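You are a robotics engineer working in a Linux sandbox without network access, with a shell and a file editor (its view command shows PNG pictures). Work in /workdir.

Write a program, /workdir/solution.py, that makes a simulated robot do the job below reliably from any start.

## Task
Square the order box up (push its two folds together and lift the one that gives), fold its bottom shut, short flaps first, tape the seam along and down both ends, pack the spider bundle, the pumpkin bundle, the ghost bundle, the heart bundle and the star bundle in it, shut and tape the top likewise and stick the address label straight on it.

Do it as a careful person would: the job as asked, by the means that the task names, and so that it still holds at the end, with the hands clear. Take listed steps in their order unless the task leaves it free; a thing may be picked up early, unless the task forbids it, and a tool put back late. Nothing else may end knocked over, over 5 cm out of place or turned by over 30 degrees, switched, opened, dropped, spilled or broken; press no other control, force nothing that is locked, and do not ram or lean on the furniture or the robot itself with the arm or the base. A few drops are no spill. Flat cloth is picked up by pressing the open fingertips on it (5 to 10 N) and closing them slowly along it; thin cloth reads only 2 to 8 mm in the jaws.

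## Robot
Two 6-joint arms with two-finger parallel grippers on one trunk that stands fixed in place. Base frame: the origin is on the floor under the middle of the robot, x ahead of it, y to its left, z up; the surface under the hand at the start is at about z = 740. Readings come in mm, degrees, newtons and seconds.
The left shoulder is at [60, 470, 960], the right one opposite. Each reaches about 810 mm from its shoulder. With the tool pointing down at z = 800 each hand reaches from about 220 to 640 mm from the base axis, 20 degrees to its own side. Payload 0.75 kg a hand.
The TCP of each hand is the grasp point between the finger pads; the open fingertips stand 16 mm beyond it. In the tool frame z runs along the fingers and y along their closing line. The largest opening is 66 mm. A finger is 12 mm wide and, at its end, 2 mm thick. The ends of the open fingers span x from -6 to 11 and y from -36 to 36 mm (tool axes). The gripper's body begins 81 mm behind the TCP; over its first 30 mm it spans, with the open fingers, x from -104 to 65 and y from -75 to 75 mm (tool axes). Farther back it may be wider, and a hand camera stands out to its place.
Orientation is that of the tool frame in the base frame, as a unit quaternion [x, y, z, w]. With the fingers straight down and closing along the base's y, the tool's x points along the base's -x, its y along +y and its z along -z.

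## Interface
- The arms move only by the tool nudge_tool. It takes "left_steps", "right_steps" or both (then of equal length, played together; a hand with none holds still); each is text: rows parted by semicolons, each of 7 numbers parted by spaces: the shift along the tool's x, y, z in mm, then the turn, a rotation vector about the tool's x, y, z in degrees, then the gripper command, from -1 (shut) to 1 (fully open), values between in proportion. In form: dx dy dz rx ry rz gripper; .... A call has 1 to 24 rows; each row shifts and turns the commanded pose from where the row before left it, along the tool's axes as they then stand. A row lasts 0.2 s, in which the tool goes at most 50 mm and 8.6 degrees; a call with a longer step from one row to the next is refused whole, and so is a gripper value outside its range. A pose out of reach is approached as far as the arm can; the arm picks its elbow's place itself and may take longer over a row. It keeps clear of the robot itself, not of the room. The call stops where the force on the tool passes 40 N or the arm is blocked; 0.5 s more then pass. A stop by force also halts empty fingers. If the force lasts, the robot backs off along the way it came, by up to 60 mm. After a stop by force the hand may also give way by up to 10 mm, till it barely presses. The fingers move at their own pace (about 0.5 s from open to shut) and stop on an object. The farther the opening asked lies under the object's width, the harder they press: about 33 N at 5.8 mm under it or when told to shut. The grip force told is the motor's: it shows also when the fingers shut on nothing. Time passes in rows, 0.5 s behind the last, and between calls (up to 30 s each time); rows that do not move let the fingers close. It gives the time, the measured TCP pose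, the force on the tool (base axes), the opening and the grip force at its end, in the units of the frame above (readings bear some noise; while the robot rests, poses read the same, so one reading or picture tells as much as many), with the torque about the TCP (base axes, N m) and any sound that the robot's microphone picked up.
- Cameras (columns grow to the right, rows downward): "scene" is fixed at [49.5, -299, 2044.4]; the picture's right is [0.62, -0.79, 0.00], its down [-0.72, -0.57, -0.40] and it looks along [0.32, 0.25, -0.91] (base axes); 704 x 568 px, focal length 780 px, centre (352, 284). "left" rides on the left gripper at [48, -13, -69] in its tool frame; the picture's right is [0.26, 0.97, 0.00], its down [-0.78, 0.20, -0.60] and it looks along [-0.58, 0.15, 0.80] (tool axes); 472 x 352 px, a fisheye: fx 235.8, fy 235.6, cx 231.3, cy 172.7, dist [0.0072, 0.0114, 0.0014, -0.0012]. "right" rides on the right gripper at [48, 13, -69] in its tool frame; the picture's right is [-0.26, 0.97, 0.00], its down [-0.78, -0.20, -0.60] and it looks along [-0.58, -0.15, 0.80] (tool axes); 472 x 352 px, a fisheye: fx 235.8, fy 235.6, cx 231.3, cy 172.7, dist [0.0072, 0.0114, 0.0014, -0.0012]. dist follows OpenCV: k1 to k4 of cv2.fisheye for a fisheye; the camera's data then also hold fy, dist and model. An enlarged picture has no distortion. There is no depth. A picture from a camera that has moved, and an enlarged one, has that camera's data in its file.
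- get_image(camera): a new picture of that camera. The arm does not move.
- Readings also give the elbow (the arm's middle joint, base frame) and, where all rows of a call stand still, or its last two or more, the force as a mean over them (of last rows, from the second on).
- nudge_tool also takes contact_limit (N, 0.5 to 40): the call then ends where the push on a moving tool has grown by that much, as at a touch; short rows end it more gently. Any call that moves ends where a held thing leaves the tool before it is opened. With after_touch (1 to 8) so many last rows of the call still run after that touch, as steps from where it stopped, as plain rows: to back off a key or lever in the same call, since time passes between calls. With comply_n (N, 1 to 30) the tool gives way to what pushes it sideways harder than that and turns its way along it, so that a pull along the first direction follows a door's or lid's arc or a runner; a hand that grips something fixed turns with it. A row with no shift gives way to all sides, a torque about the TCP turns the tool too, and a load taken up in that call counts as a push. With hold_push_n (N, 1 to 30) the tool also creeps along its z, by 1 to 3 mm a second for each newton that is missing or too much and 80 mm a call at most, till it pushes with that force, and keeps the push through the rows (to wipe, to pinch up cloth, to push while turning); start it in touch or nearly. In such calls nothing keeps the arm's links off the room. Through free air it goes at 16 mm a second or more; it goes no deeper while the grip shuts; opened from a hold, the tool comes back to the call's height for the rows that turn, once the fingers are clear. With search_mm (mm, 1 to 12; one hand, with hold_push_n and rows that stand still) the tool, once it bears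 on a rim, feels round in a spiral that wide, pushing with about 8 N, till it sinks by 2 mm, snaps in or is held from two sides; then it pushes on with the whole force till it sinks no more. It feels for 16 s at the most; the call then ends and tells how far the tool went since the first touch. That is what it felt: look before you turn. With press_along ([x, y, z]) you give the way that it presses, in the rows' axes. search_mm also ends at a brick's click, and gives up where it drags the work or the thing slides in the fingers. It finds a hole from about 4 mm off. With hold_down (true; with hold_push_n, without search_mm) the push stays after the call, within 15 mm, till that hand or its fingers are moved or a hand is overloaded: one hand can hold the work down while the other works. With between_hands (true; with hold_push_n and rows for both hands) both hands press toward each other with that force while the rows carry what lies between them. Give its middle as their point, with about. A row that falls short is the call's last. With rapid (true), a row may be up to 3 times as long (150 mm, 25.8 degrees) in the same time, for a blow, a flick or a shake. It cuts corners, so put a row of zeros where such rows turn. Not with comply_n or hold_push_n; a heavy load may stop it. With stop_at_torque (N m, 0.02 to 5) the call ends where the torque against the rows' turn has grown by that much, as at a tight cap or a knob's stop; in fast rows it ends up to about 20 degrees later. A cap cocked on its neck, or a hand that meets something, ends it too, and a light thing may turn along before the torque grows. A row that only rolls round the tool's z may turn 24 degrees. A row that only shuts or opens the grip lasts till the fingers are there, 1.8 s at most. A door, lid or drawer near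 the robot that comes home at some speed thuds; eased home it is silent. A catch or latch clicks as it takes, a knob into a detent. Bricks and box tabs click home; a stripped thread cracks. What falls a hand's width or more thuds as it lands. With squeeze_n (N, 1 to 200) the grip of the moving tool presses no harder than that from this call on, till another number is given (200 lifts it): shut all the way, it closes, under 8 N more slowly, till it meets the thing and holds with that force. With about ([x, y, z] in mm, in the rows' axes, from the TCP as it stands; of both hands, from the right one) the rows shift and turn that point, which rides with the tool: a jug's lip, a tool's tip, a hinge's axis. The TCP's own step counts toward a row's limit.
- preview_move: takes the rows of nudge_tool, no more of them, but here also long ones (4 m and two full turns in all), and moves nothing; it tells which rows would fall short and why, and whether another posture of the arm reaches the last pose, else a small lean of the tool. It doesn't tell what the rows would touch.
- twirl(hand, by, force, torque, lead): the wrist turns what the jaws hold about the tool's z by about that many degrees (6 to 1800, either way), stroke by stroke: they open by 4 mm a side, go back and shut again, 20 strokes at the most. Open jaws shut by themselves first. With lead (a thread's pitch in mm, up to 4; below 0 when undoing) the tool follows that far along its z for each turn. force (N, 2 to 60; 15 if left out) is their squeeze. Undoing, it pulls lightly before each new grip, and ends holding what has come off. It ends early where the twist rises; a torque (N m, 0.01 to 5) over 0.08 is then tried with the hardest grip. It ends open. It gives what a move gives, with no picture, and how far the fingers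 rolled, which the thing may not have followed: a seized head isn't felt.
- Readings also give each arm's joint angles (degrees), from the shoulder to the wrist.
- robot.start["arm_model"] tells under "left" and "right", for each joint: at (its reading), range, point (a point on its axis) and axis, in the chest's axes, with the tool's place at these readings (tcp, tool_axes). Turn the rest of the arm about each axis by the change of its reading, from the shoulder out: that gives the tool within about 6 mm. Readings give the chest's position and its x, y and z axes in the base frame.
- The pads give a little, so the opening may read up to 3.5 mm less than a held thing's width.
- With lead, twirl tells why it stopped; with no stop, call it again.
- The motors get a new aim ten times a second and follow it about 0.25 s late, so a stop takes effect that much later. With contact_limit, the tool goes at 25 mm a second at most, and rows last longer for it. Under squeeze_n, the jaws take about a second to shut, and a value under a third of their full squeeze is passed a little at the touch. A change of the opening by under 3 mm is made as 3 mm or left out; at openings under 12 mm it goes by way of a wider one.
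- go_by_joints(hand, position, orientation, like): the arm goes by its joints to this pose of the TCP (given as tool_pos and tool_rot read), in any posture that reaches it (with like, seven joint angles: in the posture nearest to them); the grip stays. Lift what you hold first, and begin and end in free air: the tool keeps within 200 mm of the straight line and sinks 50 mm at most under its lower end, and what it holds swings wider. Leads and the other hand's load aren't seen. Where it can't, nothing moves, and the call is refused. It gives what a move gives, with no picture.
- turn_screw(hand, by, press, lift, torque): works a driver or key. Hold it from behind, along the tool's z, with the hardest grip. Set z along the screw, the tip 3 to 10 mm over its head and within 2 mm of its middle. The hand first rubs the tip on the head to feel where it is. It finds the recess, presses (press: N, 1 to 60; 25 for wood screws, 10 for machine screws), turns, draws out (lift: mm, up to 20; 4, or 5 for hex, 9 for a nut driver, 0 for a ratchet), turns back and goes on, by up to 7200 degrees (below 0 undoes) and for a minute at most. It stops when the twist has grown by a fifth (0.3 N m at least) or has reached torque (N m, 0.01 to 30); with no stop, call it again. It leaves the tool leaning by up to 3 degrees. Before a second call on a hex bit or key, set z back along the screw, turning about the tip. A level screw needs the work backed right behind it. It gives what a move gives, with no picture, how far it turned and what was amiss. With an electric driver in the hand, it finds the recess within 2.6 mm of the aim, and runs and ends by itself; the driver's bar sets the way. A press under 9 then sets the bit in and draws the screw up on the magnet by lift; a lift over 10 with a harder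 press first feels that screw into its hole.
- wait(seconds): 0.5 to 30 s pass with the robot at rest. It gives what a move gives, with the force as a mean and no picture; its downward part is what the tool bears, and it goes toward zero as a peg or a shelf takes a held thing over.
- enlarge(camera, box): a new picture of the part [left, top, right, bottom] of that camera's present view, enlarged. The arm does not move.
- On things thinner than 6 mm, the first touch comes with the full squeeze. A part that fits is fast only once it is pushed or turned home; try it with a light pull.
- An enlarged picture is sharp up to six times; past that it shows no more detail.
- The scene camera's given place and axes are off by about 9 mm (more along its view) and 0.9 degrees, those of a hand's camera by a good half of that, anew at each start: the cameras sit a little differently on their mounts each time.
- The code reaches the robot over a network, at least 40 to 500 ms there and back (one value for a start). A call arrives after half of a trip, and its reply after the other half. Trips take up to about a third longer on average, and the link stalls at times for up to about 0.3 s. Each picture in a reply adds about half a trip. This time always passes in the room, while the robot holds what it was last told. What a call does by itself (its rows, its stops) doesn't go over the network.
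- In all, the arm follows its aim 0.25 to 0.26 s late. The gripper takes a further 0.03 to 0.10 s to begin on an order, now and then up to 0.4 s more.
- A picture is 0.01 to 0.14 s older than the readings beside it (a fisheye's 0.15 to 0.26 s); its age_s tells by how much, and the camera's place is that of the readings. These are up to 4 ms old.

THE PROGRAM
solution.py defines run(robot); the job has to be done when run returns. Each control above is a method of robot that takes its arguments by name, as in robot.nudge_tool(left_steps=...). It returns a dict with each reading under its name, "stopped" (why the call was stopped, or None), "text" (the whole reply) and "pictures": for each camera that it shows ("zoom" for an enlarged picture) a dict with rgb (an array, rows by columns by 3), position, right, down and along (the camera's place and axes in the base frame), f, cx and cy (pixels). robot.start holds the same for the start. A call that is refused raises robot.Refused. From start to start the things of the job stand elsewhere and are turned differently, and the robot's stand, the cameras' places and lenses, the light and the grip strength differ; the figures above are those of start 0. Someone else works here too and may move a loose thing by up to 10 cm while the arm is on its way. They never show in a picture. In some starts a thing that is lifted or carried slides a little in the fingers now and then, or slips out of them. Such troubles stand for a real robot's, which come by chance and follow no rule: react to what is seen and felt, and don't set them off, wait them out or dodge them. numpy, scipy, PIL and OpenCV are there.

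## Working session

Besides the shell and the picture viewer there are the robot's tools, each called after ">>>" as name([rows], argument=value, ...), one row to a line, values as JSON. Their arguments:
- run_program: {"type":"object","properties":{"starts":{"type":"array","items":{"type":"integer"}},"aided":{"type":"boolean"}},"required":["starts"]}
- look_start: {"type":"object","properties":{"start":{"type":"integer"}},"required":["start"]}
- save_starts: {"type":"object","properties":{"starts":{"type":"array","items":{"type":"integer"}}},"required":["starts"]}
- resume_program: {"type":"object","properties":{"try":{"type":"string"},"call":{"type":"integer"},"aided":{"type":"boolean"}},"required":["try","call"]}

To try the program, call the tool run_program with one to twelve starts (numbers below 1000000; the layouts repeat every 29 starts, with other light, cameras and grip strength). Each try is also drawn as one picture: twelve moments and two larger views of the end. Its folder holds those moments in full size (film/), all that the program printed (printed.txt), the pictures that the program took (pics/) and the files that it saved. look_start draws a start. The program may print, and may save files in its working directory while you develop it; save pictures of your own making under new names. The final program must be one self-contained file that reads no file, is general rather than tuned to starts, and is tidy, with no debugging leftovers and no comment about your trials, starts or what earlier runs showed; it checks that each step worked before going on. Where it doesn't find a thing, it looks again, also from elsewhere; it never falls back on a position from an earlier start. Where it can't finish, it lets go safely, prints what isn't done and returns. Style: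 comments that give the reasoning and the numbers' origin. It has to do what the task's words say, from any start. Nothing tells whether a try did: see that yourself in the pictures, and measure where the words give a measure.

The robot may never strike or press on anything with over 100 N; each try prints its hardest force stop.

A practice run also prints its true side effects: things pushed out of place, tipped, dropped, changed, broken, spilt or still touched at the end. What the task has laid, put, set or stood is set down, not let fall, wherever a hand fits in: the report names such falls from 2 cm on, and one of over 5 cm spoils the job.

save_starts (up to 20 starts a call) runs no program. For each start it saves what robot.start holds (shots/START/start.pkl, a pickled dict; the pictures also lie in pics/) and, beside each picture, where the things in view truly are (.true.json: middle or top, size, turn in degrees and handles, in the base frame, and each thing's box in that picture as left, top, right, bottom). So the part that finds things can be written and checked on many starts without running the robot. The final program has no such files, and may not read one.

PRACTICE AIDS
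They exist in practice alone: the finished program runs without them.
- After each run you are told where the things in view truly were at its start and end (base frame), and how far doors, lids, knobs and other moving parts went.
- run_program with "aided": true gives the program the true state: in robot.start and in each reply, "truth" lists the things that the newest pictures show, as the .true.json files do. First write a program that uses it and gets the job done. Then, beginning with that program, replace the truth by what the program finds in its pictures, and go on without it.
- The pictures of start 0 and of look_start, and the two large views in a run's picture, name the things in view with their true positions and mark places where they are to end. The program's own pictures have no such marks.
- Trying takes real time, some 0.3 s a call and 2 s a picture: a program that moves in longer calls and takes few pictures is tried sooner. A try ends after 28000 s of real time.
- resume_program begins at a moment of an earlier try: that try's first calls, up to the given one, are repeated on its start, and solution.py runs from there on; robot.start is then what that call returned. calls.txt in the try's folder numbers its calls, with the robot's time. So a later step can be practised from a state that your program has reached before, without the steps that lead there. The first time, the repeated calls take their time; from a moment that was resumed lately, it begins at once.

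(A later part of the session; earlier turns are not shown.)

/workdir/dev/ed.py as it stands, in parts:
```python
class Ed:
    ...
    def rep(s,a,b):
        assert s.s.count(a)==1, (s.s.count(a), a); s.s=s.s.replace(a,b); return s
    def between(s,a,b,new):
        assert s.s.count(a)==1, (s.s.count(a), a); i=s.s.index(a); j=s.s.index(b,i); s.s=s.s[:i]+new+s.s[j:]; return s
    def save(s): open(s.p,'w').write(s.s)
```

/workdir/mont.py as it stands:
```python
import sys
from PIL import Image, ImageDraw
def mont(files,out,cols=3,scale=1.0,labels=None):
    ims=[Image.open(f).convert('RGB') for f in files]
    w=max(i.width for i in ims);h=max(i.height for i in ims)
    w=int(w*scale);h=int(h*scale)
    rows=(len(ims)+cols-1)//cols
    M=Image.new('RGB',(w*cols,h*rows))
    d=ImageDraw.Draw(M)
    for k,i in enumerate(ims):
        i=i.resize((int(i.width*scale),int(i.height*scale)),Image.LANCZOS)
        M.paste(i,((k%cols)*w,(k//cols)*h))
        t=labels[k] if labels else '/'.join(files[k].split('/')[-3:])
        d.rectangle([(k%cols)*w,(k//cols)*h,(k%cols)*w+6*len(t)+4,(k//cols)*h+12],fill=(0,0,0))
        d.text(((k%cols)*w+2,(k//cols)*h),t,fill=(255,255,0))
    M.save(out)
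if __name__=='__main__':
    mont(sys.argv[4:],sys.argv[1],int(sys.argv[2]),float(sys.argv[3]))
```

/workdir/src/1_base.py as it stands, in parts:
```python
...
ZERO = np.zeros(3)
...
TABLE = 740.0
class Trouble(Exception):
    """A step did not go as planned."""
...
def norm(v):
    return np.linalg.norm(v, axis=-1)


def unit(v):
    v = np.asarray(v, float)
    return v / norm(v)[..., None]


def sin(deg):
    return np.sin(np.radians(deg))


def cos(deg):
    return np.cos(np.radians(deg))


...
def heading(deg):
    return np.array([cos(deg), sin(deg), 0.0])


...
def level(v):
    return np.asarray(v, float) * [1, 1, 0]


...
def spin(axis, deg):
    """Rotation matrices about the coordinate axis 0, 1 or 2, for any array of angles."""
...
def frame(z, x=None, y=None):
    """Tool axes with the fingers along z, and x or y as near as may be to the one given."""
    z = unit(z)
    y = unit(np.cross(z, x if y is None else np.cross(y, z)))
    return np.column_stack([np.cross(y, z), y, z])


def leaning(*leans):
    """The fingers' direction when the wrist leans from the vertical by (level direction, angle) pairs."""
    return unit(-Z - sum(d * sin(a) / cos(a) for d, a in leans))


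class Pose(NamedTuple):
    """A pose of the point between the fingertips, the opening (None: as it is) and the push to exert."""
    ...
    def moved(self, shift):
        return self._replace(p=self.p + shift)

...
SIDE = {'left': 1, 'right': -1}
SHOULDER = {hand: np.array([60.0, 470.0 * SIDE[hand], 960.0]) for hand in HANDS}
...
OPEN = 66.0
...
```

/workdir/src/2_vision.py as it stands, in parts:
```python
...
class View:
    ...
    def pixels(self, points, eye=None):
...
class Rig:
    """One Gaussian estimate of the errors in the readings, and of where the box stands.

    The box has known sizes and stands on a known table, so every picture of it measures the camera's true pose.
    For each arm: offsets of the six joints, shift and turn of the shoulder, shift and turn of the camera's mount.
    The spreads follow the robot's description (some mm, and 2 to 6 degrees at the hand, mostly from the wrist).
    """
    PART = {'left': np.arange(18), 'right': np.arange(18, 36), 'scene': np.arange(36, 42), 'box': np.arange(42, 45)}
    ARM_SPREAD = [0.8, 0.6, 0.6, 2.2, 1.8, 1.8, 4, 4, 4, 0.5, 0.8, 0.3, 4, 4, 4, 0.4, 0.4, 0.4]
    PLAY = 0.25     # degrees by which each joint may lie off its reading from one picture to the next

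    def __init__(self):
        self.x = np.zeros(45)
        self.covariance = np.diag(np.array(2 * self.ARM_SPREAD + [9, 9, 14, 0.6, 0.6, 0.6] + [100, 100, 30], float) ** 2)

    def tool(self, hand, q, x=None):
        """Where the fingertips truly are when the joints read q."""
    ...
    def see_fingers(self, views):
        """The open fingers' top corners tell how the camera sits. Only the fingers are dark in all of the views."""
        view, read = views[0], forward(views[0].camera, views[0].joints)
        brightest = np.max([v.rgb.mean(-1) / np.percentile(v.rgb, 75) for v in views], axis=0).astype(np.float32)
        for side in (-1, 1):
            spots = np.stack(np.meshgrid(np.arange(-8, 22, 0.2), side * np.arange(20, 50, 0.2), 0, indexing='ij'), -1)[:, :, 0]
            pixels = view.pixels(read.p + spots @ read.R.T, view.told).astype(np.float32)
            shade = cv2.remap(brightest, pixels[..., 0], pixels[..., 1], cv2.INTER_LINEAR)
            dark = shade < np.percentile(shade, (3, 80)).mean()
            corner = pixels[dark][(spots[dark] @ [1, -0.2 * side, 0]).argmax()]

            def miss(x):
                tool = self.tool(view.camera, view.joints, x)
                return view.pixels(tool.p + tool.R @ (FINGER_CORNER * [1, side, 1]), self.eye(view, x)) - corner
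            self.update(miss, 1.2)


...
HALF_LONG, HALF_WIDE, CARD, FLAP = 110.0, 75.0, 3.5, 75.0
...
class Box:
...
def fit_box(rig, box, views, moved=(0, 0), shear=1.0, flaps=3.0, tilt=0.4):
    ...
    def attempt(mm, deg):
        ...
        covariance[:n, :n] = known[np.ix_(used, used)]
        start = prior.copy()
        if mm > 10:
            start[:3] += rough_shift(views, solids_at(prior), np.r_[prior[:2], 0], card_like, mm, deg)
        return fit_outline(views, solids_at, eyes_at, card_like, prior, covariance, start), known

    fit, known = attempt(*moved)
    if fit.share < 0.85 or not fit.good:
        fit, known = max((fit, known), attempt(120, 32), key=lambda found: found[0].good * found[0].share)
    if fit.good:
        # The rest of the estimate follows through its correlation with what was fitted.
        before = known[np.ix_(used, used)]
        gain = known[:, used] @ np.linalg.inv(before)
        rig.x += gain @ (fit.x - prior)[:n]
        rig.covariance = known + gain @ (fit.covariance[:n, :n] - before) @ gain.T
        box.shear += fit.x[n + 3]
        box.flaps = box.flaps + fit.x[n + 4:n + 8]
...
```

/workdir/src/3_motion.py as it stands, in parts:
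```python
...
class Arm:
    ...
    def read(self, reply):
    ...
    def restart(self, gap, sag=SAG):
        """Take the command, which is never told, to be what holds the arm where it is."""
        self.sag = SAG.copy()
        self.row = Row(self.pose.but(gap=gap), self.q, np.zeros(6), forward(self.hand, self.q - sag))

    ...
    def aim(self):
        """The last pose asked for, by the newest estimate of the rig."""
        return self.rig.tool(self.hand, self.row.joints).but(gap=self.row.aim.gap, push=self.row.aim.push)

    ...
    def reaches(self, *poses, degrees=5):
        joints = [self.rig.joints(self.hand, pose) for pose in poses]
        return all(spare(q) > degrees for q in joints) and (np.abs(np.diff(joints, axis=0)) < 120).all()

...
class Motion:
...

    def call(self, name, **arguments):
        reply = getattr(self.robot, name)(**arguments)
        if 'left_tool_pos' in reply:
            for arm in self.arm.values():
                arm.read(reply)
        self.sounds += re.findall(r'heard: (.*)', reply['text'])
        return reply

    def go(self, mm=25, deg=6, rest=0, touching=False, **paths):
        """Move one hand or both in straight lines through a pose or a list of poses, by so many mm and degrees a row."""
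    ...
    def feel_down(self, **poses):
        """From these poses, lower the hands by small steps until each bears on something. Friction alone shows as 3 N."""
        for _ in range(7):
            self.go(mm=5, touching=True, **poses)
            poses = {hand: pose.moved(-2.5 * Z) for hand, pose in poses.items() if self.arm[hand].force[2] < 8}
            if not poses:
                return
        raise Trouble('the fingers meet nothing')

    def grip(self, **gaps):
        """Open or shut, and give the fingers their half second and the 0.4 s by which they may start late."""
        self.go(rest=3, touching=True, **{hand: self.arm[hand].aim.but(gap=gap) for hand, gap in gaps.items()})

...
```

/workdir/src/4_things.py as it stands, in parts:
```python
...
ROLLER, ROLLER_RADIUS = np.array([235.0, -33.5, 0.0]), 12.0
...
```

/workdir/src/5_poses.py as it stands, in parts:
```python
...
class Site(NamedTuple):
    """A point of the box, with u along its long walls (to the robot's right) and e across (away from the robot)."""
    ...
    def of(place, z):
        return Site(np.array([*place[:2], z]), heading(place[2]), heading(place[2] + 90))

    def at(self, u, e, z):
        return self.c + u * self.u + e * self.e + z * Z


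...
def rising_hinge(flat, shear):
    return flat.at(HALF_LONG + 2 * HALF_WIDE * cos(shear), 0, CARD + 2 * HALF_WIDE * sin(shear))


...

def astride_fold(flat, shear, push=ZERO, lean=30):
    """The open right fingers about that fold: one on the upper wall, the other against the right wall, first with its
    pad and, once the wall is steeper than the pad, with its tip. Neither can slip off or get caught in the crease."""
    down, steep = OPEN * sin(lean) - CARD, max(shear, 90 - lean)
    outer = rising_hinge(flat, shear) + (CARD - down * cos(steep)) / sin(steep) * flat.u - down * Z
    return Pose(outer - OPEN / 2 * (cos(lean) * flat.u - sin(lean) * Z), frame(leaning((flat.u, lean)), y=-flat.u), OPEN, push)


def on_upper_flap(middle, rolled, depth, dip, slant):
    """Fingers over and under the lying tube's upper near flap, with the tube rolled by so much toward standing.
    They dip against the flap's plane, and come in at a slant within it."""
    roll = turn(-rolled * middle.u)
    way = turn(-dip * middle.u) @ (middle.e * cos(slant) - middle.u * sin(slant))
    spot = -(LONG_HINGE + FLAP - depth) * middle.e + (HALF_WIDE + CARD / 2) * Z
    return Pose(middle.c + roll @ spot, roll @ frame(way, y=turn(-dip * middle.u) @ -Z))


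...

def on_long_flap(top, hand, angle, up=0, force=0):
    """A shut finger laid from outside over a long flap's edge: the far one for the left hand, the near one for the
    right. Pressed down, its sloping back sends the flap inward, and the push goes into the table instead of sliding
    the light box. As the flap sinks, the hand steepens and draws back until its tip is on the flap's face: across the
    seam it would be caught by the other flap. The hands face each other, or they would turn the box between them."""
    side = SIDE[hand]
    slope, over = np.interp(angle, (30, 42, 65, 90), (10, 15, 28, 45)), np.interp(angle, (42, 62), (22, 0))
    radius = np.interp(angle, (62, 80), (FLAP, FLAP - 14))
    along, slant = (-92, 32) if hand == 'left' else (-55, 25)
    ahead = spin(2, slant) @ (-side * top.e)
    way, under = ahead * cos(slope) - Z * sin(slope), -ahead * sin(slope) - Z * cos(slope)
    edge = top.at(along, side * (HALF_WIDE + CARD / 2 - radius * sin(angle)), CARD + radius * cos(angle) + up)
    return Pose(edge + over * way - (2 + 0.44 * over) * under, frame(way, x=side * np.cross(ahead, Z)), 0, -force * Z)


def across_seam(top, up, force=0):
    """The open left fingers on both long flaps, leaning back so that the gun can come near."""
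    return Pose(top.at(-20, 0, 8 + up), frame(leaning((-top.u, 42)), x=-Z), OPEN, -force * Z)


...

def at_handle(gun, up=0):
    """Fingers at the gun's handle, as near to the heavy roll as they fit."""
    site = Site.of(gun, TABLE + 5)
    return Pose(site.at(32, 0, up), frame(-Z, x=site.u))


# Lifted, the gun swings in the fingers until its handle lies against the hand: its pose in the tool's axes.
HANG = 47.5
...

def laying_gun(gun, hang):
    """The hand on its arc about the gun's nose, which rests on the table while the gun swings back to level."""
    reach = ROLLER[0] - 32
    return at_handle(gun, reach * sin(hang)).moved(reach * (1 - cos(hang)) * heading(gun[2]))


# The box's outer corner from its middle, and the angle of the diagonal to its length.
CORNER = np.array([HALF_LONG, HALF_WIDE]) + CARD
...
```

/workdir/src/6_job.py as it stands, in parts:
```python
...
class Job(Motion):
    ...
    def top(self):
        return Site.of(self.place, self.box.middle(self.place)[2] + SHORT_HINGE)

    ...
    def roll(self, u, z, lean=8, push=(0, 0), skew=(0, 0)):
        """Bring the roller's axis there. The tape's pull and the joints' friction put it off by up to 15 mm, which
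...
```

View /workdir/v/a.png

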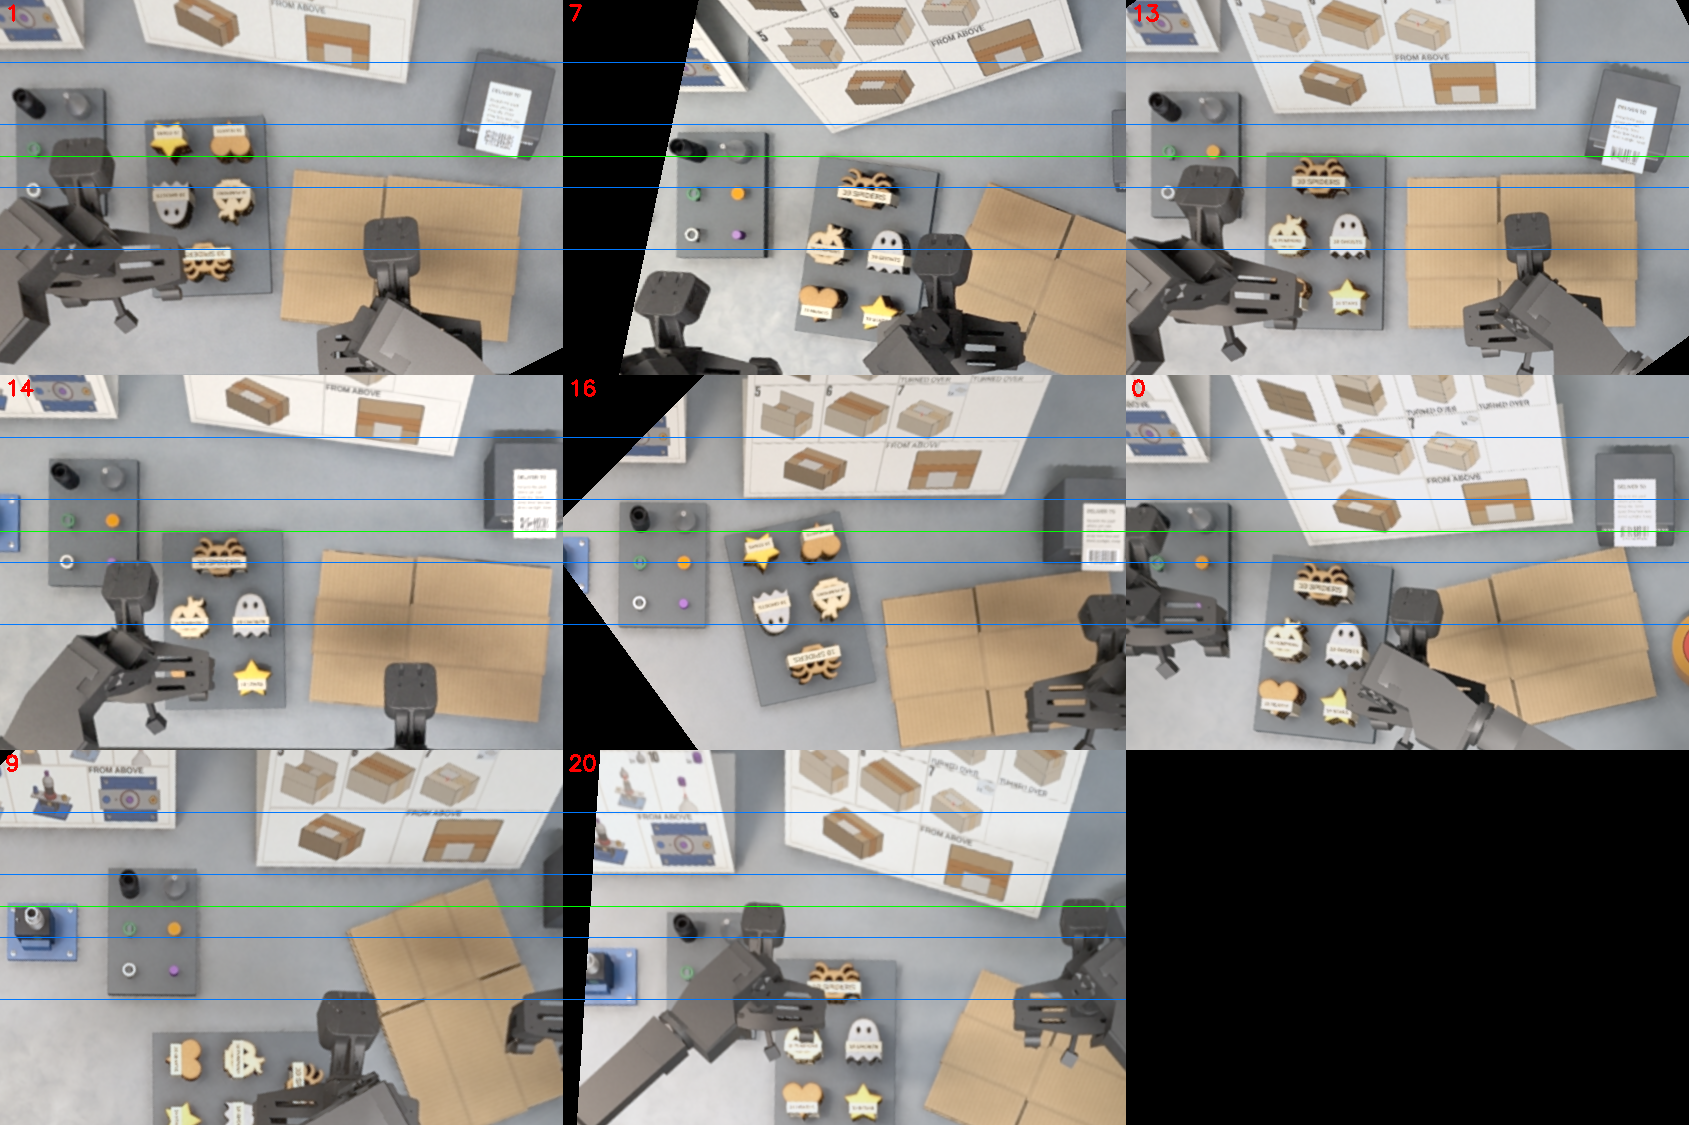

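```bash
cd /workdir; grep -h " tape [lrs] " runs/073_start33/log.txt; echo; grep -h " tape [lrs] " runs/073_start34/log.txt; ./lg 073_33 400 '^$' 150 | sed -n '/===== 8/,/===== 16/p' | grep -v "roll/go\|^[0-9]* tape_[a-z]*/roll" | cut -c1-190; ls runs/073_start33/fit_3*
```

```text
285 tape l 556666????????????????
285 tape r ????????????????????5?
285 tape s 6666666666666666666667
285 tape l 53355453423122
285 tape r 24212121212122

313 tape l 5455??????????????????
313 tape r ????????????????????4?
313 tape s ??????????????66666666
313 tape l 34545343333222
313 tape r 2?212121212122
172 ===== 8 gun
173 to/travel r [337 -502 938] err [1. 1.1 3. ] F [4 0 -1] w 54
174 take_gun r [336 -503 937] err [0.2 -0.1 1.5] F [3 0 0] w 54
175 gun [326.8 -506.4 2.8] ([424.0, -485.0, 769.0], [[332.0, -506.0, 769.0]], 2.0, 0)
176 take_gun r [358 -504 799] err [-0.5 0.4 -0.7] F [1 0 2] w 54
177 take_gun r [359 -505 744] err [0.2 -0.3 -0.7] F [2 0 2] w 54
178 take_gun/grip r [359 -504 743] err [0. 0.4 -1.6] F [1 0 13] w 22
179 take_gun r [358 -503 852] err [-1. 1.7 -2.7] F [1 -1 -8] w 22
180 take_gun r [360 -502 1058] err [1. 2.7 -7.3] F [1 0 -6] w 22
180 ===== 9 hold
181 to/travel l [359 -98 1022] err [1. 1.5 0.4] F [-2 8 -2] w 66
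182 hold_flaps/settle l [359 -99 1022] err [1.2 0.2 0.1] F [-3 8 -2] w 66
184 fit l+s ok 241 0.94 s0 [374.3 -110.3 -33.7] shear 88 [52. 87. 50. 88.] | true front [338. -172. 861.] yaw -34.0 tilt 90 bb=50 b=93 fb=53 lb=89 l=8
185 hold_flaps l [359 -94 913] err [1.1 5.5 1.6] F [5 -11 27] w 66
187 fit l+s ok 191 0.93 s1 [374.8 -109. -33.2] shear 87 [90. 90. 90. 90.] | true front [340. -170. 861.] yaw -34.0 tilt 90 bb=90 b=93 fb=90 lb=90 l=87
188 ===== 10 t0
190 to/travel r [488 -152 1179] err [-1.7 0.9 -2. ] F [-6 -3 -8] w 22
191 tape_start r [483 -148 1139] err [1.8 0. -7.5] F [6 4 -1] w 22
193 gunfit True 149 0.73 [-3. -5.5 -3.4 0.1 0.4 -0.5]
194 roller [106.9 -3.9 33.3] true [108.5 -5.1 33.8] boxoff [4.9 8.9 0.3]
195 tape_start r [477 -145 1133] err [-0.2 0.4 -1.2] F [6 4 -1] w 22
197 gunfit True 162 0.70 [0.1 -1. -0.1 -0.3 -0. 0.1]
198 roller [98.1 -1.1 27.1] true [99.2 -1.3 27.2] boxoff [4.9 8.9 0.3]
199 tape_start r [554 -198 1057] err [0. -2.5 2.7] F [-1 0 -4] w 22
199 ===== 11 t1
201 roll (135.5, -50, -6, (0, 0)) [136.4 2. -52.9] [-0.6 -1.4 2. ] [0. 0. 0.] true [137.7 1.5 -53.5] boxoff [4.9 8.9 0.3] []
205 roll (125.5, -52, 0, (-4, 0)) [124.1 0.2 -50.1] [-0.6 3.9 -0.2] [-1.3 0. 0. ] true [128.8 -2.5 -51.4] boxoff [4.9 8.9 0.3] []
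206 !! heard: rip
207 roll (125.5, -28, 0, (-4, 0)) [123.8 -0.2 -30.9] [-0.6 4.1 1.9] [-1.6 0. 0. ] true [129.1 -1.4 -31.3] boxoff [4.1 8.3 0.3] ['rip']
208 !! heard: rip
209 roll (125.5, -4, 0, (-4, 0)) [123.2 0.4 -2.5] [-0.6 3.8 0.8] [-2.1 0. 0. ] true [129.9 -2. -2.6] boxoff [4.1 8.3 0.3] ['rip']
212 roll (127.5, 28, 8, (0, 0)) [127.2 1. 27.3] [2.5 -1.1 3.1] [-0. 0. 0.] true [111.1 1.2 26.5] boxoff [4.1 8.3 0.3] []
214 roll (90, 28, 8, (0, 0)) [90.6 0.1 28.9] [2.1 -1.2 2.5] [0. 0. 0.] true [73.4 0.2 28.5] boxoff [4.1 8.3 0.3] []
216 gunfit False 149 0.59 [0.5 0.6 0.2 -4. 0.1 3.2]
217 roller [74.3 -0.3 29.2] true [74.8 -1.9 28.2] boxoff [4.1 8.3 0.3]
218 !! heard: rip
220 roll (88, 12, 8, (0, -4.5)) [86.3 -1.6 12.2] [8. 3.5 2.5] [0. 0. 0.2] true [85.5 -1.3 11.7] boxoff [3.6 9.2 0.3] ['rip']
221 !! heard: rip
222 roll (52, 12, 8, (0, -4.5)) [56.6 -0.6 12.5] [4.8 3.9 2.5] [0. 0. 0.4] true [55.9 -1.1 11.2] boxoff [3.6 9.2 0.3] ['rip']
223 ===== 12 t2
224 tape_rest l [356 -97 949] err [-1.6 0.6 -7.1] F [0 0 -2] w 66
225 !! heard: rip
225 tape_rest l [397 -56 941] err [-0.1 0.8 -8.3] F [6 -7 1] w 66
226 tape_rest l [397 -54 916] err [0.3 2.3 6.5] F [8 -9 22] w 64
227 fit s ok 132 0.73 s0 [374.4 -107.9 -33. ] shear 87 [90. 90. 90. 90.] | true front [339. -169. 862.] yaw -34.0 tilt 90 bb=90 bt=3 b=92 fb=90 lb=90 
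228 !! heard: rip
229 roll (10, 12, 8, (0, -4.5)) [10.7 -0.8 12.9] [4.4 4.5 2.5] [0. 0. 0.8] true [11. -0.6 10.1] boxoff [4.8 6.3 1.3] ['rip']
230 !! heard: rip, rip
232 roll (-30, 12, 15, (0, -4.5)) [-32.3 0.6 13. ] [8.4 5.7 2.5] [0. 0. 1.] true [-33.4 -0.9 10.7] boxoff [4.2 7.1 1.3] ['rip, rip']
233 !! heard: rip, rip
234 roll (-70, 12, 25, (0, -4.5)) [-70.1 2.4 13.9] [8.4 4. 2.5] [0. 0. 1.6] true [-71.5 0.3 10. ] boxoff [4.2 7.1 1.3] ['rip, rip']
235 !! heard: rip, rip
236 roll (-102, 12, 35, (0, -4.5)) [-102. 2.3 14.4] [8.4 2.4 2.5] [0. 0. 2.2] true [-102.6 1.6 9.9] boxoff [4.2 7.1 1.3] ['rip, rip']
237 ===== 13 t3
240 roll (-108, 26, 50, (0, 0)) [-107.6 -0.3 22.5] [10.3 2.9 8.7] [0. 0. 0.] true [-106.9 -1.9 16.1] boxoff [3.8 7.6 1.3] []
242 roll (-135.5, 18, 62, (0, 0)) [-134.8 -0.3 16.6] [9.7 3. 9.6] [0. 0. 0.] true [-130.6 -0.8 11.6] boxoff [2.5 7.9 1.3] []
244 roll (-133.5, 2, 66, (0, 0)) [-132.8 1.6 -0.9] [9.2 1.9 11.7] [0. 0. 0.] true [-128.3 -0.7 -5.9] boxoff [2.5 7.9 1.3] []
245 !! heard: rip
246 !! heard: rip
247 roll (-125.5, -10, 61, (4.5, 0)) [-123.4 -1.3 -9.4] [9.2 6.4 13.9] [1.7 0. 0. ] true [-122.9 -19.4 -17.4] boxoff [3.3 8.5 1.3] ['rip', 'rip']
248 !! heard: rip
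249 roll (-125.5, -30, 61, (4.5, 0)) [-122.8 -0.6 -25.5] [9.2 6.8 10.8] [2.4 0. 0. ] true [-123.9 -20.4 -34.6] boxoff [3.3 8.5 1.3] ['rip']
251 roll (-125.5, -52, 61, (4.5, 0)) [-122.6 0. -50.8] [9.2 6.8 10. ] [2.7 0. 0. ] true [-124.5 -23.8 -60.7] boxoff [3.3 8.5 1.3] []
253 ===== 14 cut
255 roll (-125.5, -52, 48, (3, 0)) [-120.9 -1.6 -55.2] [9.2 7.9 12.2] [4. 0. 0.] true [-125. -26.3 -63.3] boxoff [3.3 8.5 1.3] []
256 !! heard: snap
257 roll (-125.5, -52, 38, (3, 0)) [-124. 0.4 -52.7] [9.2 7.6 12.7] [2.2 0. 0. ] true [-129.6 -24.7 -59.4] boxoff [3.3 8.5 1.3] ['snap']
261 roll (-125.5, -52, 28, (3, 0)) [-128.9 1.4 -47.6] [9.2 2.8 0.9] [-2.9 0. 0. ] true [-135.1 -21.1 -52. ] boxoff [3.3 8.5 0.3] []
263 roll (-155.5, -50, 30, (0, 0)) [-158.4 0.3 -53. ] [11.2 2.6 3. ] [-0. 0. 0.] true [-156. -17.3 -57.3] boxoff [3.3 8.5 1.3] []
265 roll (-225.5, -10, 20, (0, 0)) [-226.3 -0.8 -8.3] [11.8 3.2 1.8] [-0. 0. 0.] true [-224.7 -19.7 -11.8] boxoff [3.3 8.5 1.3] []
268 roll (-195.5, 70, 8, (0, 0)) [-195.8 1.4 70.7] [10.3 0.5 2. ] [0. 0. 0.] true [-187.6 2.9 65.6] boxoff [3.3 8.5 1.3] []
269 tape_cut l [397 -55 968] err [0.4 0.8 -1.8] F [0 0 -3] w 66
269 ===== 15 back
272 to/travel r [425 -501 1029] err [0.7 0.3 4.3] F [0 0 -3] w 22
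273 put_gun_back r [425 -502 936] err [-0. 0. 1.1] F [0 0 -3] w 22
275 put_gun_back r [362 -505 748] err [3.2 -0.4 2.6] F [0 0 2] w 22
276 peek front [339. -169. 861.] yaw -33.0 tilt 90 bb=90 b=92 fb=90 lb=90 l=88 rb=90 r=88
276 gun [326.8 -506.4 2.8] ([434.0, -484.0, 771.0], [[341.0, -505.0, 772.0]], 2.0, 3)
277 put_gun_back/grip r [361 -505 747] err [2.5 -0.5 1.6] F [-1 0 2] w 54
278 put_gun_back r [362 -504 879] err [3.5 0.7 3.5] F [0 -1 -4] w 54
279 peek front [339. -169. 861.] yaw -33.0 tilt 90 bb=90 b=92 fb=90 lb=90 l=88 rb=90 r=88
279 gun [326.8 -506.4 2.8] ([434.0, -486.0, 769.0], [[341.0, -507.0, 769.0]], 2.0, 0)
280 ===== 16 check
runs/073_start33/fit_308_l.jpg
runs/073_start33/fit_308_r.jpg
runs/073_start33/fit_308_s.jpg
```

```bash
cd /workdir; ls runs/073_start33/fit_28* runs/073_start34/fit_31*; python3 mont.py v/a.png 3 1.2 runs/073_start33/fit_285_l.jpg runs/073_start33/fit_285_r.jpg runs/073_start33/fit_285_s.jpg runs/073_start34/fit_313_l.jpg runs/073_start34/fit_313_r.jpg runs/073_start34/fit_313_s.jpg;  ./lg 073_34 400 '^$' 150 | sed -n '/===== 11/,/===== 15/p' | grep " roll (\|gunfit" | sed 's/\[[^]]*\] \[[^]]*\] true/true/; s/boxoff \[[^]]*\]//'
```

```text
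runs/073_start33/fit_285_l.jpg
runs/073_start33/fit_285_r.jpg
runs/073_start33/fit_285_s.jpg
runs/073_start34/fit_313_l.jpg
runs/073_start34/fit_313_r.jpg
runs/073_start34/fit_313_s.jpg
runs/073_start34/fit_319_l.jpg
runs/073_start34/fit_319_r.jpg
runs/073_start34/fit_319_s.jpg
220 roll (135.5, -50, -6, (0, 0)) [135. -0.2 -54.8] true [138. -0.3 -59.9]  []
224 roll (125.5, -52, 0, (-4, 0)) [124.4 -1.5 -53. ] true [129.5 -4.1 -59.2]  []
226 roll (125.5, -28, 0, (-4, 0)) [124.1 0.7 -27.5] true [129. -1.7 -33.1]  ['rip']
228 roll (125.5, -4, 0, (-4, 0)) [124.2 0.4 -2.9] true [128.4 -3.2 -8.2]  ['rip']
232 roll (127.5, 28, 8, (0, 0)) [126.9 0.9 28.3] true [111.6 -3.4 22.3]  ['rip']
236 roll (90, 28, 8, (0, 0)) [89.3 -0.6 27.4] true [73.7 -0.2 21.5]  []
238 gunfit False 172 0.42 [2.3 1.4 4.4 -3.9 -0.1 4.5]
242 roll (88, 12, 8, (0, -4.5)) [86.7 -1.9 12.1] true [89. -4.8 11.2]  ['rip']
245 roll (52, 12, 8, (0, -4.5)) [50.7 -2.6 12.6] true [52.3 -6.1 11.1]  ['rip']
252 roll (10, 12, 8, (0, -4.5)) [14. 1.2 13. ] true [12. 2.3 12. ]  ['rip, rip']
254 roll (-30, 12, 15, (0, -4.5)) [-34. -0.3 13. ] true [-34.1 0.7 11.4]  ['rip']
257 roll (-70, 12, 25, (0, -4.5)) [-73.1 -0.2 13.6] true [-71.7 -0.9 11.2]  ['rip', 'rip']
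260 roll (-102, 12, 35, (0, -4.5)) [-100.4 1.8 13. ] true [-97.1 -2.8 11. ]  ['rip, rip']
264 roll (-108, 26, 50, (0, 0)) [-108.7 0.2 21.6] true [-106.3 -1.3 19.6]  []
266 roll (-135.5, 18, 62, (0, 0)) [-133.5 0.5 16.9] true [-130.6 -2.4 14.7]  []
268 roll (-133.5, 2, 66, (0, 0)) [-131.8 -1. 0.5] true [-127.7 3.6 -8.9]  []
271 roll (-125.5, -10, 61, (4.5, 0)) [-124.6 0.6 -8.1] true [-123.3 -12.1 -17.6]  ['rip', 'rip']
274 roll (-125.5, -30, 61, (4.5, 0)) [-123.7 -1.1 -28.6] true [-124. -10.9 -40.9]  ['rip', 'rip']
276 roll (-125.5, -52, 61, (4.5, 0)) [-123.5 -0.3 -52.3] true [-123.8 -12. -64.7]  []
280 roll (-125.5, -52, 48, (3, 0)) [-121.7 -0.4 -55.7] true [-123.2 -11.7 -67.9]  []
283 roll (-125.5, -52, 38, (3, 0)) [-124.2 1.9 -48.9] true [-128.6 -10.3 -60. ]  ['snap']
287 roll (-125.5, -52, 28, (3, 0)) [-132.4 2.8 -48. ] true [-138.9 -7.7 -57.7]  []
291 roll (-155.5, -50, 30, (0, 0)) [-156.1 0.1 -52.1] true [-151.7 -3.3 -59.5]  []
294 roll (-225.5, -10, 20, (0, 0)) [-226.4 -0.1 -9.8] true [-215.3 12. -18. ]  []
296 roll (-195.5, 70, 8, (0, 0)) [-191.6 0.7 69. ] true [-182.2 16.5 60.6]  []
```

View /workdir/v/a.png

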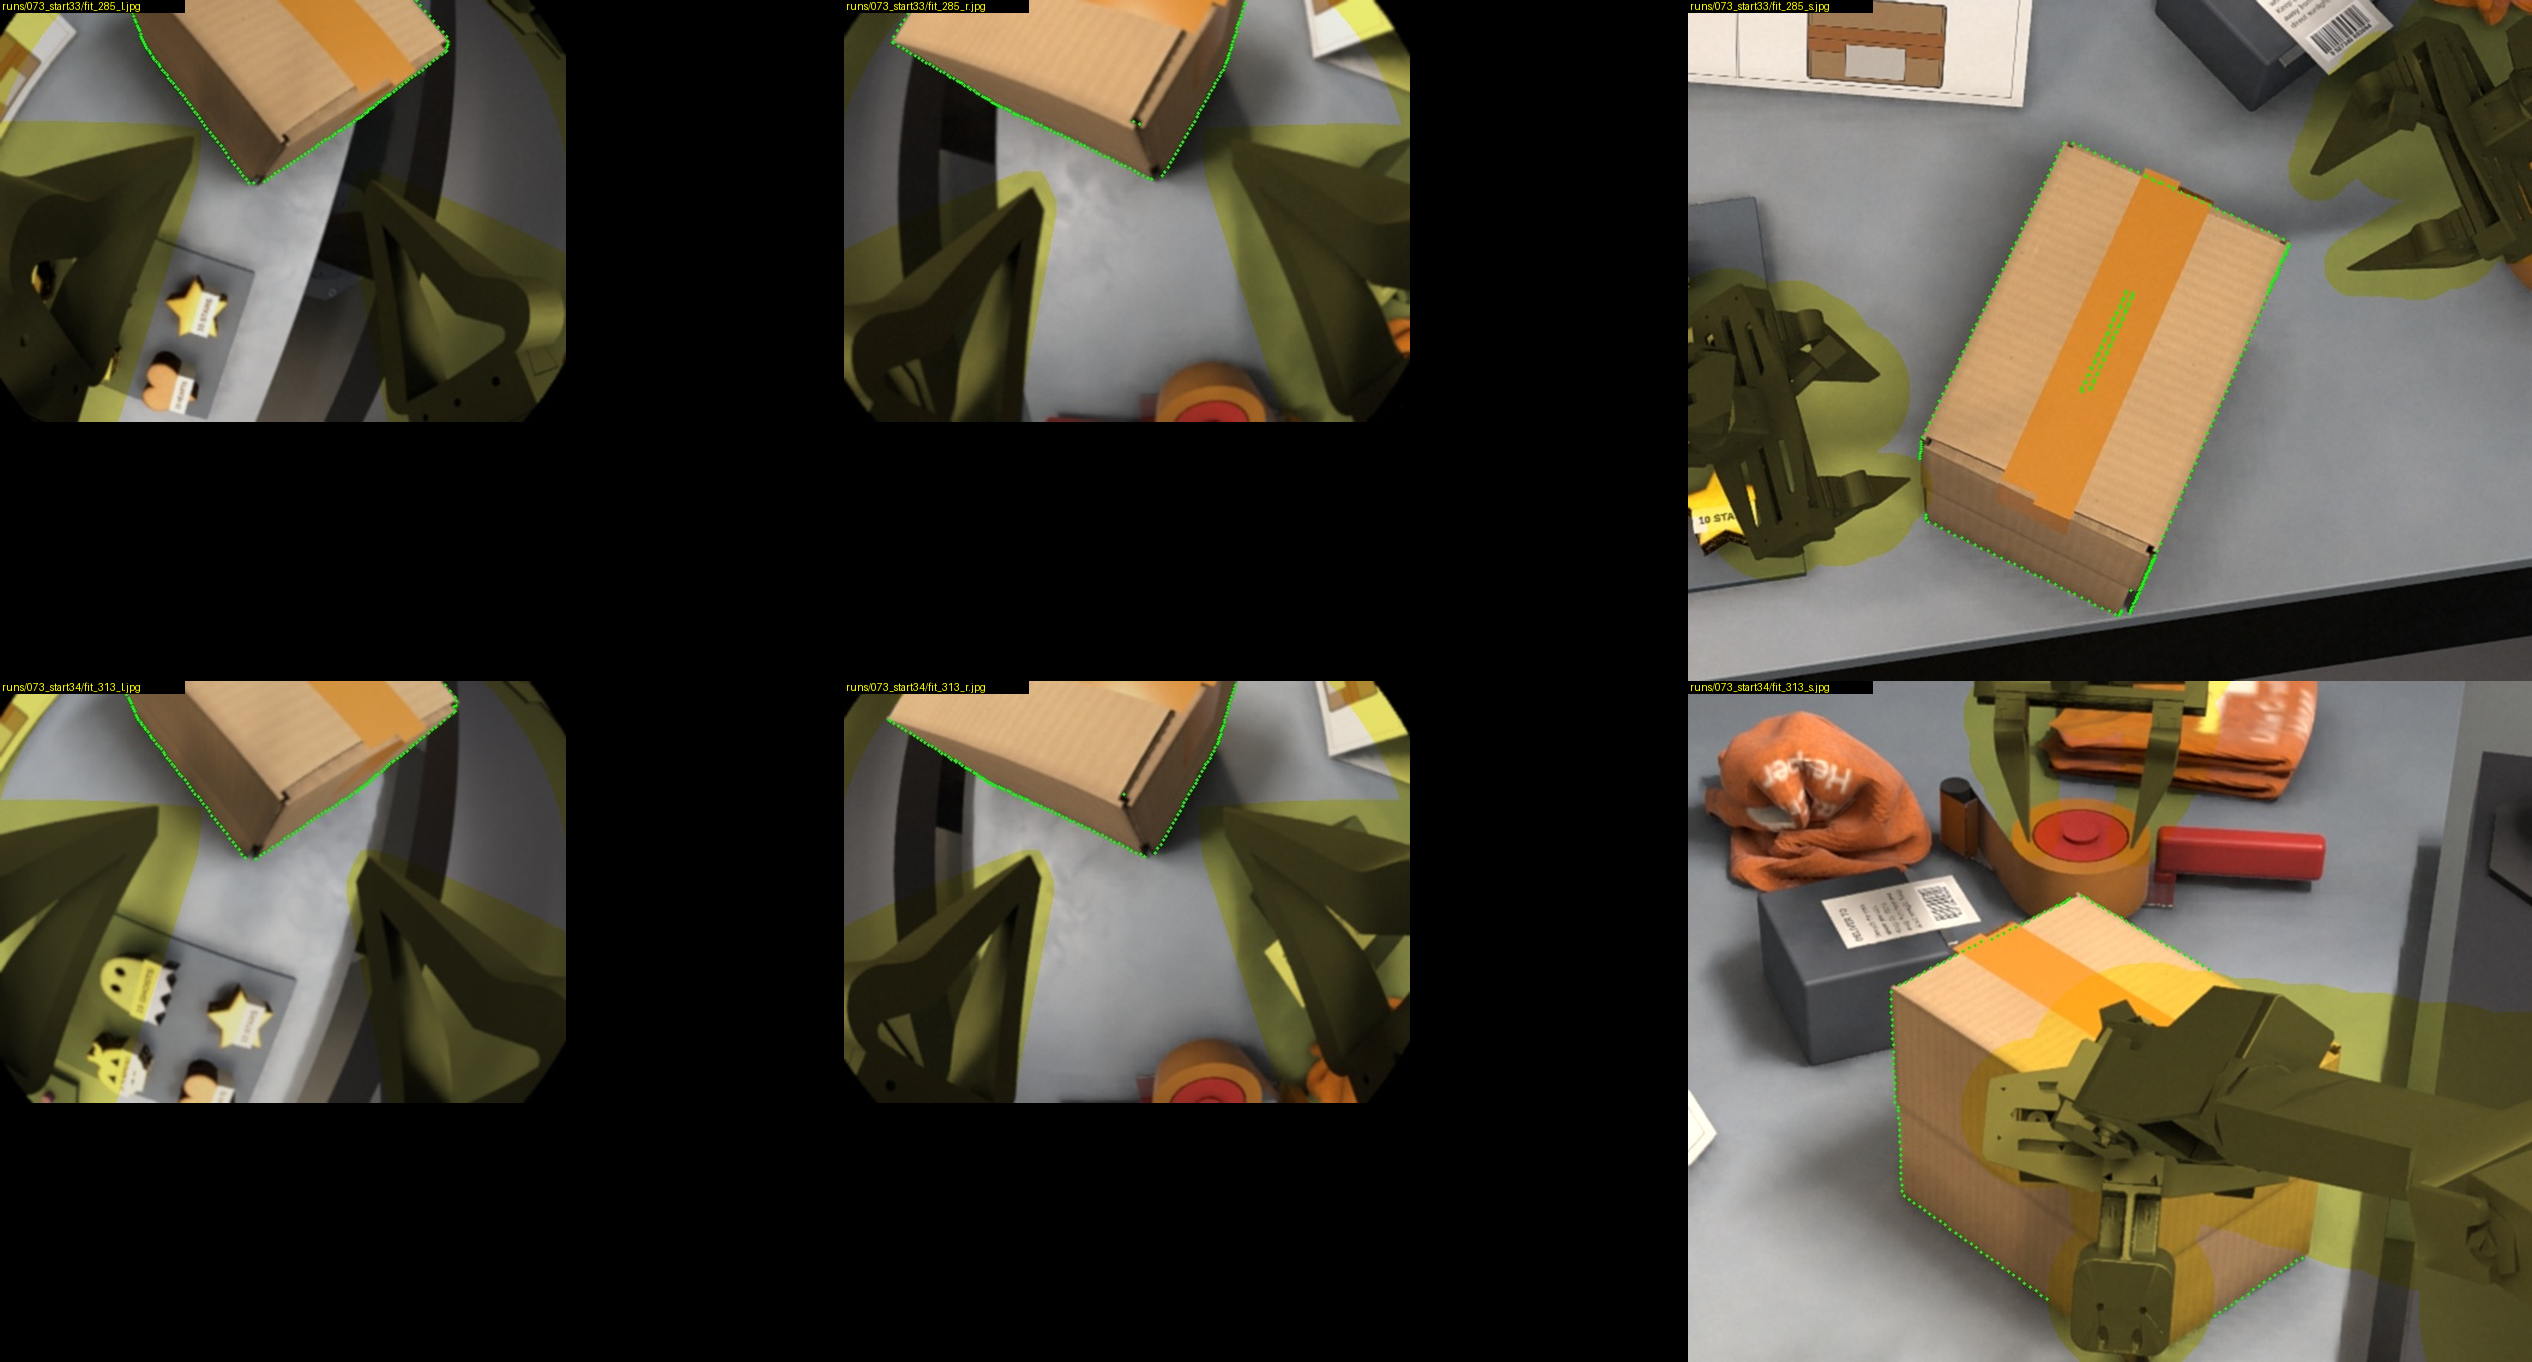

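```bash
cd /workdir; cp -r src src_074; cat > /tmp/e1.py <<'E'
exec(open('/workdir/dev/ed.py').read())
Ed('2_vision.py').rep("""np.arange(-8, 22, 0.2), side * np.arange(20, 50, 0.2)""","""np.arange(-14, 32, 0.2), side * np.arange(12, 64, 0.2)""").rep("""            dark = shade < np.percentile(shade, (3, 80)).mean()
            corner = pixels[dark][(spots[dark] @ [1, -0.2 * side, 0]).argmax()]
""","""            patches = cv2.connectedComponents(np.uint8(shade < np.percentile(shade, (3, 60)).mean()))[1]
            finger = patches == np.bincount(patches[patches > 0], minlength=1).argmax()
            corner = pixels[finger][(spots[finger] @ [1, -0.2 * side, 0]).argmax()]
""").rep("0.5, 0.8, 0.3, 4, 4, 4, 0.4","0.5, 0.8, 0.3, 5, 5, 5, 0.4").rep("""attempt(120, 32)""","""attempt(*np.maximum(moved, (120, 32)))""").save()

Ed('5_poses.py').between("def astride_fold(","def on_upper_flap(",'''def astride_fold(flat, shear, lean=30, push=ZERO):
    """The open right fingers about that fold. At a lean of 30 degrees only the outer one touches: it pushes the right
    wall, 18 mm under the top. From 16 degrees down the inner tip bears on the upper wall instead, and can drag it.
    (Both at once would clamp the fold.) Past square the wrist leans toward the robot, for the reach."""
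    down, steep = min(OPEN * sin(lean), 18) - CARD, max(shear, 90 - lean)
    outer = rising_hinge(flat, shear) + (CARD - down * cos(steep)) / sin(steep) * flat.u - down * Z
    R = frame(leaning((flat.u, lean), (-flat.e, np.interp(shear, (96, 125), (0, 20)))), y=-flat.u)
    return Pose(outer + OPEN / 2 * R[:, 1], R, OPEN, push)


''').between("def on_long_flap(","def across_seam(",'''def over_long_flap(top, hand, angle, up=0, force=0):
    """A shut finger laid from outside over a long flap's edge: the far one for the left hand, the near one for the
    right. Pressed down, its sloping back sends the flap inward, and the push goes into the table instead of tipping
    the light box. Both hands work at the left end, which is the one that the left hand reaches."""
    side, slope, over = SIDE[hand], np.interp(angle, (30, 42), (10, 15)), 22
    along, slant = (-92, 32) if hand == 'left' else (-55, 25)
    ahead = spin(2, slant) @ (-side * top.e)
    way, under = ahead * cos(slope) - Z * sin(slope), -ahead * sin(slope) - Z * cos(slope)
    edge = top.at(along, side * (HALF_WIDE + CARD / 2 - FLAP * sin(angle)), CARD + FLAP * cos(angle) + up)
    return Pose(edge + over * way - (2 + 0.44 * over) * under, frame(way, x=side * np.cross(ahead, Z)), 0, -force * Z)


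def on_long_flap(top, hand, angle, off=0, force=0):
    """A shut fingertip on the outside of that flap, or so far off it. It stays on one spot, since rubbing would drag
    the box. The hands face each other, or they would turn the box between them, and they lean apart."""
    out = SIDE[hand] * top.e
    way, face = Z * cos(angle) - out * sin(angle), Z * sin(angle) + out * cos(angle)
    R = frame(leaning((out, 36), (-top.u, 25) if hand == 'left' else (top.u, 10)), x=-top.u)
    return Pose(top.at(-55, 0, CARD) + (HALF_WIDE + CARD / 2) * out + 55 * way + (5 + off) * face, R, 0, -force * face)


''').between("def at_handle(","# Lifted, the gun",'''def at_handle(gun, up=0, twist=0):
    """Fingers at the gun's handle, as near to the heavy roll as they fit, and twisted by so much against it."""
    return Pose(Site.of(gun, TABLE + 5).at(32, 0, up), frame(-Z, x=heading(gun[2] + twist)))


def over_gun(gun, twist):
    """The right camera on the gun's handle and roll."""
    pose = at_handle(gun, 190, twist)
    return Pose(pose.p - 20 * pose.R[:, 0], pose.R @ spin(1, 25), 54)


''').between("def laying_gun(","# The box's outer corner",'''def laying_gun(gun, hang, twist):
    """The hand on its arc about the gun's nose, which rests on the table while the gun swings back to level."""
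    reach = ROLLER[0] - 32
    return at_handle(gun, reach * sin(hang), twist).moved(reach * (1 - cos(hang)) * heading(gun[2] + twist))


def facing_end(top, hand):
    """The hand's camera on the end wall at its side."""
    out = -SIDE[hand] * top.u
    return Pose(top.c + (HALF_LONG + 70) * out + 25 * Z, frame(leaning((unit(level(SHOULDER[hand] - top.c)), 8)), x=out), OPEN)


''').save()

Ed('3_motion.py').between("    def call(self, name","        if 'left_tool_pos'",'''    def call(self, name, **arguments):
        try:
            reply = getattr(self.robot, name)(**arguments)
        except self.robot.Refused as refusal:
            for arm in self.arm.values():
                arm.restart(arm.row.aim.gap)
            raise Trouble(f'a call was refused: {refusal}') from refusal
''').rep("""        for _ in range(7):
            self.go(mm=5, touching=True, **poses)""","""        for _ in range(9):
            self.go(mm=4, touching=True, **poses)""").rep("""    def grip(self, **gaps):""","""    def lag(self, *hands):
        \"\"\"How far these hands are from their aims, at the most.\"\"\"
        return max(norm(self.arm[hand].pose.p - self.arm[hand].aim.p) for hand in hands)

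    def grip(self, **gaps):""").save()
E
python3 /tmp/e1.py; cat dev/ed.py; grep -n "stopped in row\|STOP" runs/0[5-7]*/log.txt | grep -v "force on the tool" | cut -c1-260 | head -8; ls runs/071*/ | head -40 | tr '\n' ' '
```

```text
class Ed:
    def __init__(s,p): s.p='/workdir/src/'+p; s.s=open(s.p).read()
    def rep(s,a,b):
        assert s.s.count(a)==1, (s.s.count(a), a); s.s=s.s.replace(a,b); return s
    def between(s,a,b,new):
        assert s.s.count(a)==1, (s.s.count(a), a); i=s.s.index(a); j=s.s.index(b,i); s.s=s.s[:i]+new+s.s[j:]; return s
    def save(s): open(s.p,'w').write(s.s)
runs/055_start12/log.txt:107:211   !! stopped in row 22 (right hand): the arm was blocked; the commanded pose is now the measured one
runs/055_start12/log.txt:108:211   STOP stopped in row 22 (right hand): the arm was blocked; the commanded pose is now the measured one
runs/055_start12/log.txt:110:211 FAILED t2 Stopped('stopped in row 22 (right hand): the arm was blocked; the commanded pose is now the measured one') [('roll', 1469), ('go', 741), ('play', 1623), ('play', 764)]
runs/063_start12/log.txt:32:311   !! stopped in row 4 (right hand): the arm was blocked; the commanded pose is now the measured one
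runs/063_start12/log.txt:33:311   STOP stopped in row 4 (right hand): the arm was blocked; the commanded pose is now the measured one
runs/063_start12/log.txt:35:311 peek Stopped('stopped in row 4 (right hand): the arm was blocked; the commanded pose is now the measured one')
runs/064_start12/log.txt:12:293   STOP stopped in row 3 (right hand): the held thing left the tool; the commanded pose is now the measured one
runs/064_start12/log.txt:14:293 peek Stopped('stopped in row 3 (right hand): the held thing left the tool; the commanded pose is now the measured one')
calls.txt film film.png fit_282_r.jpg log.txt pics printed.txt solution.py state_280_469.4.pkl state_299_499.3.pkl 
```

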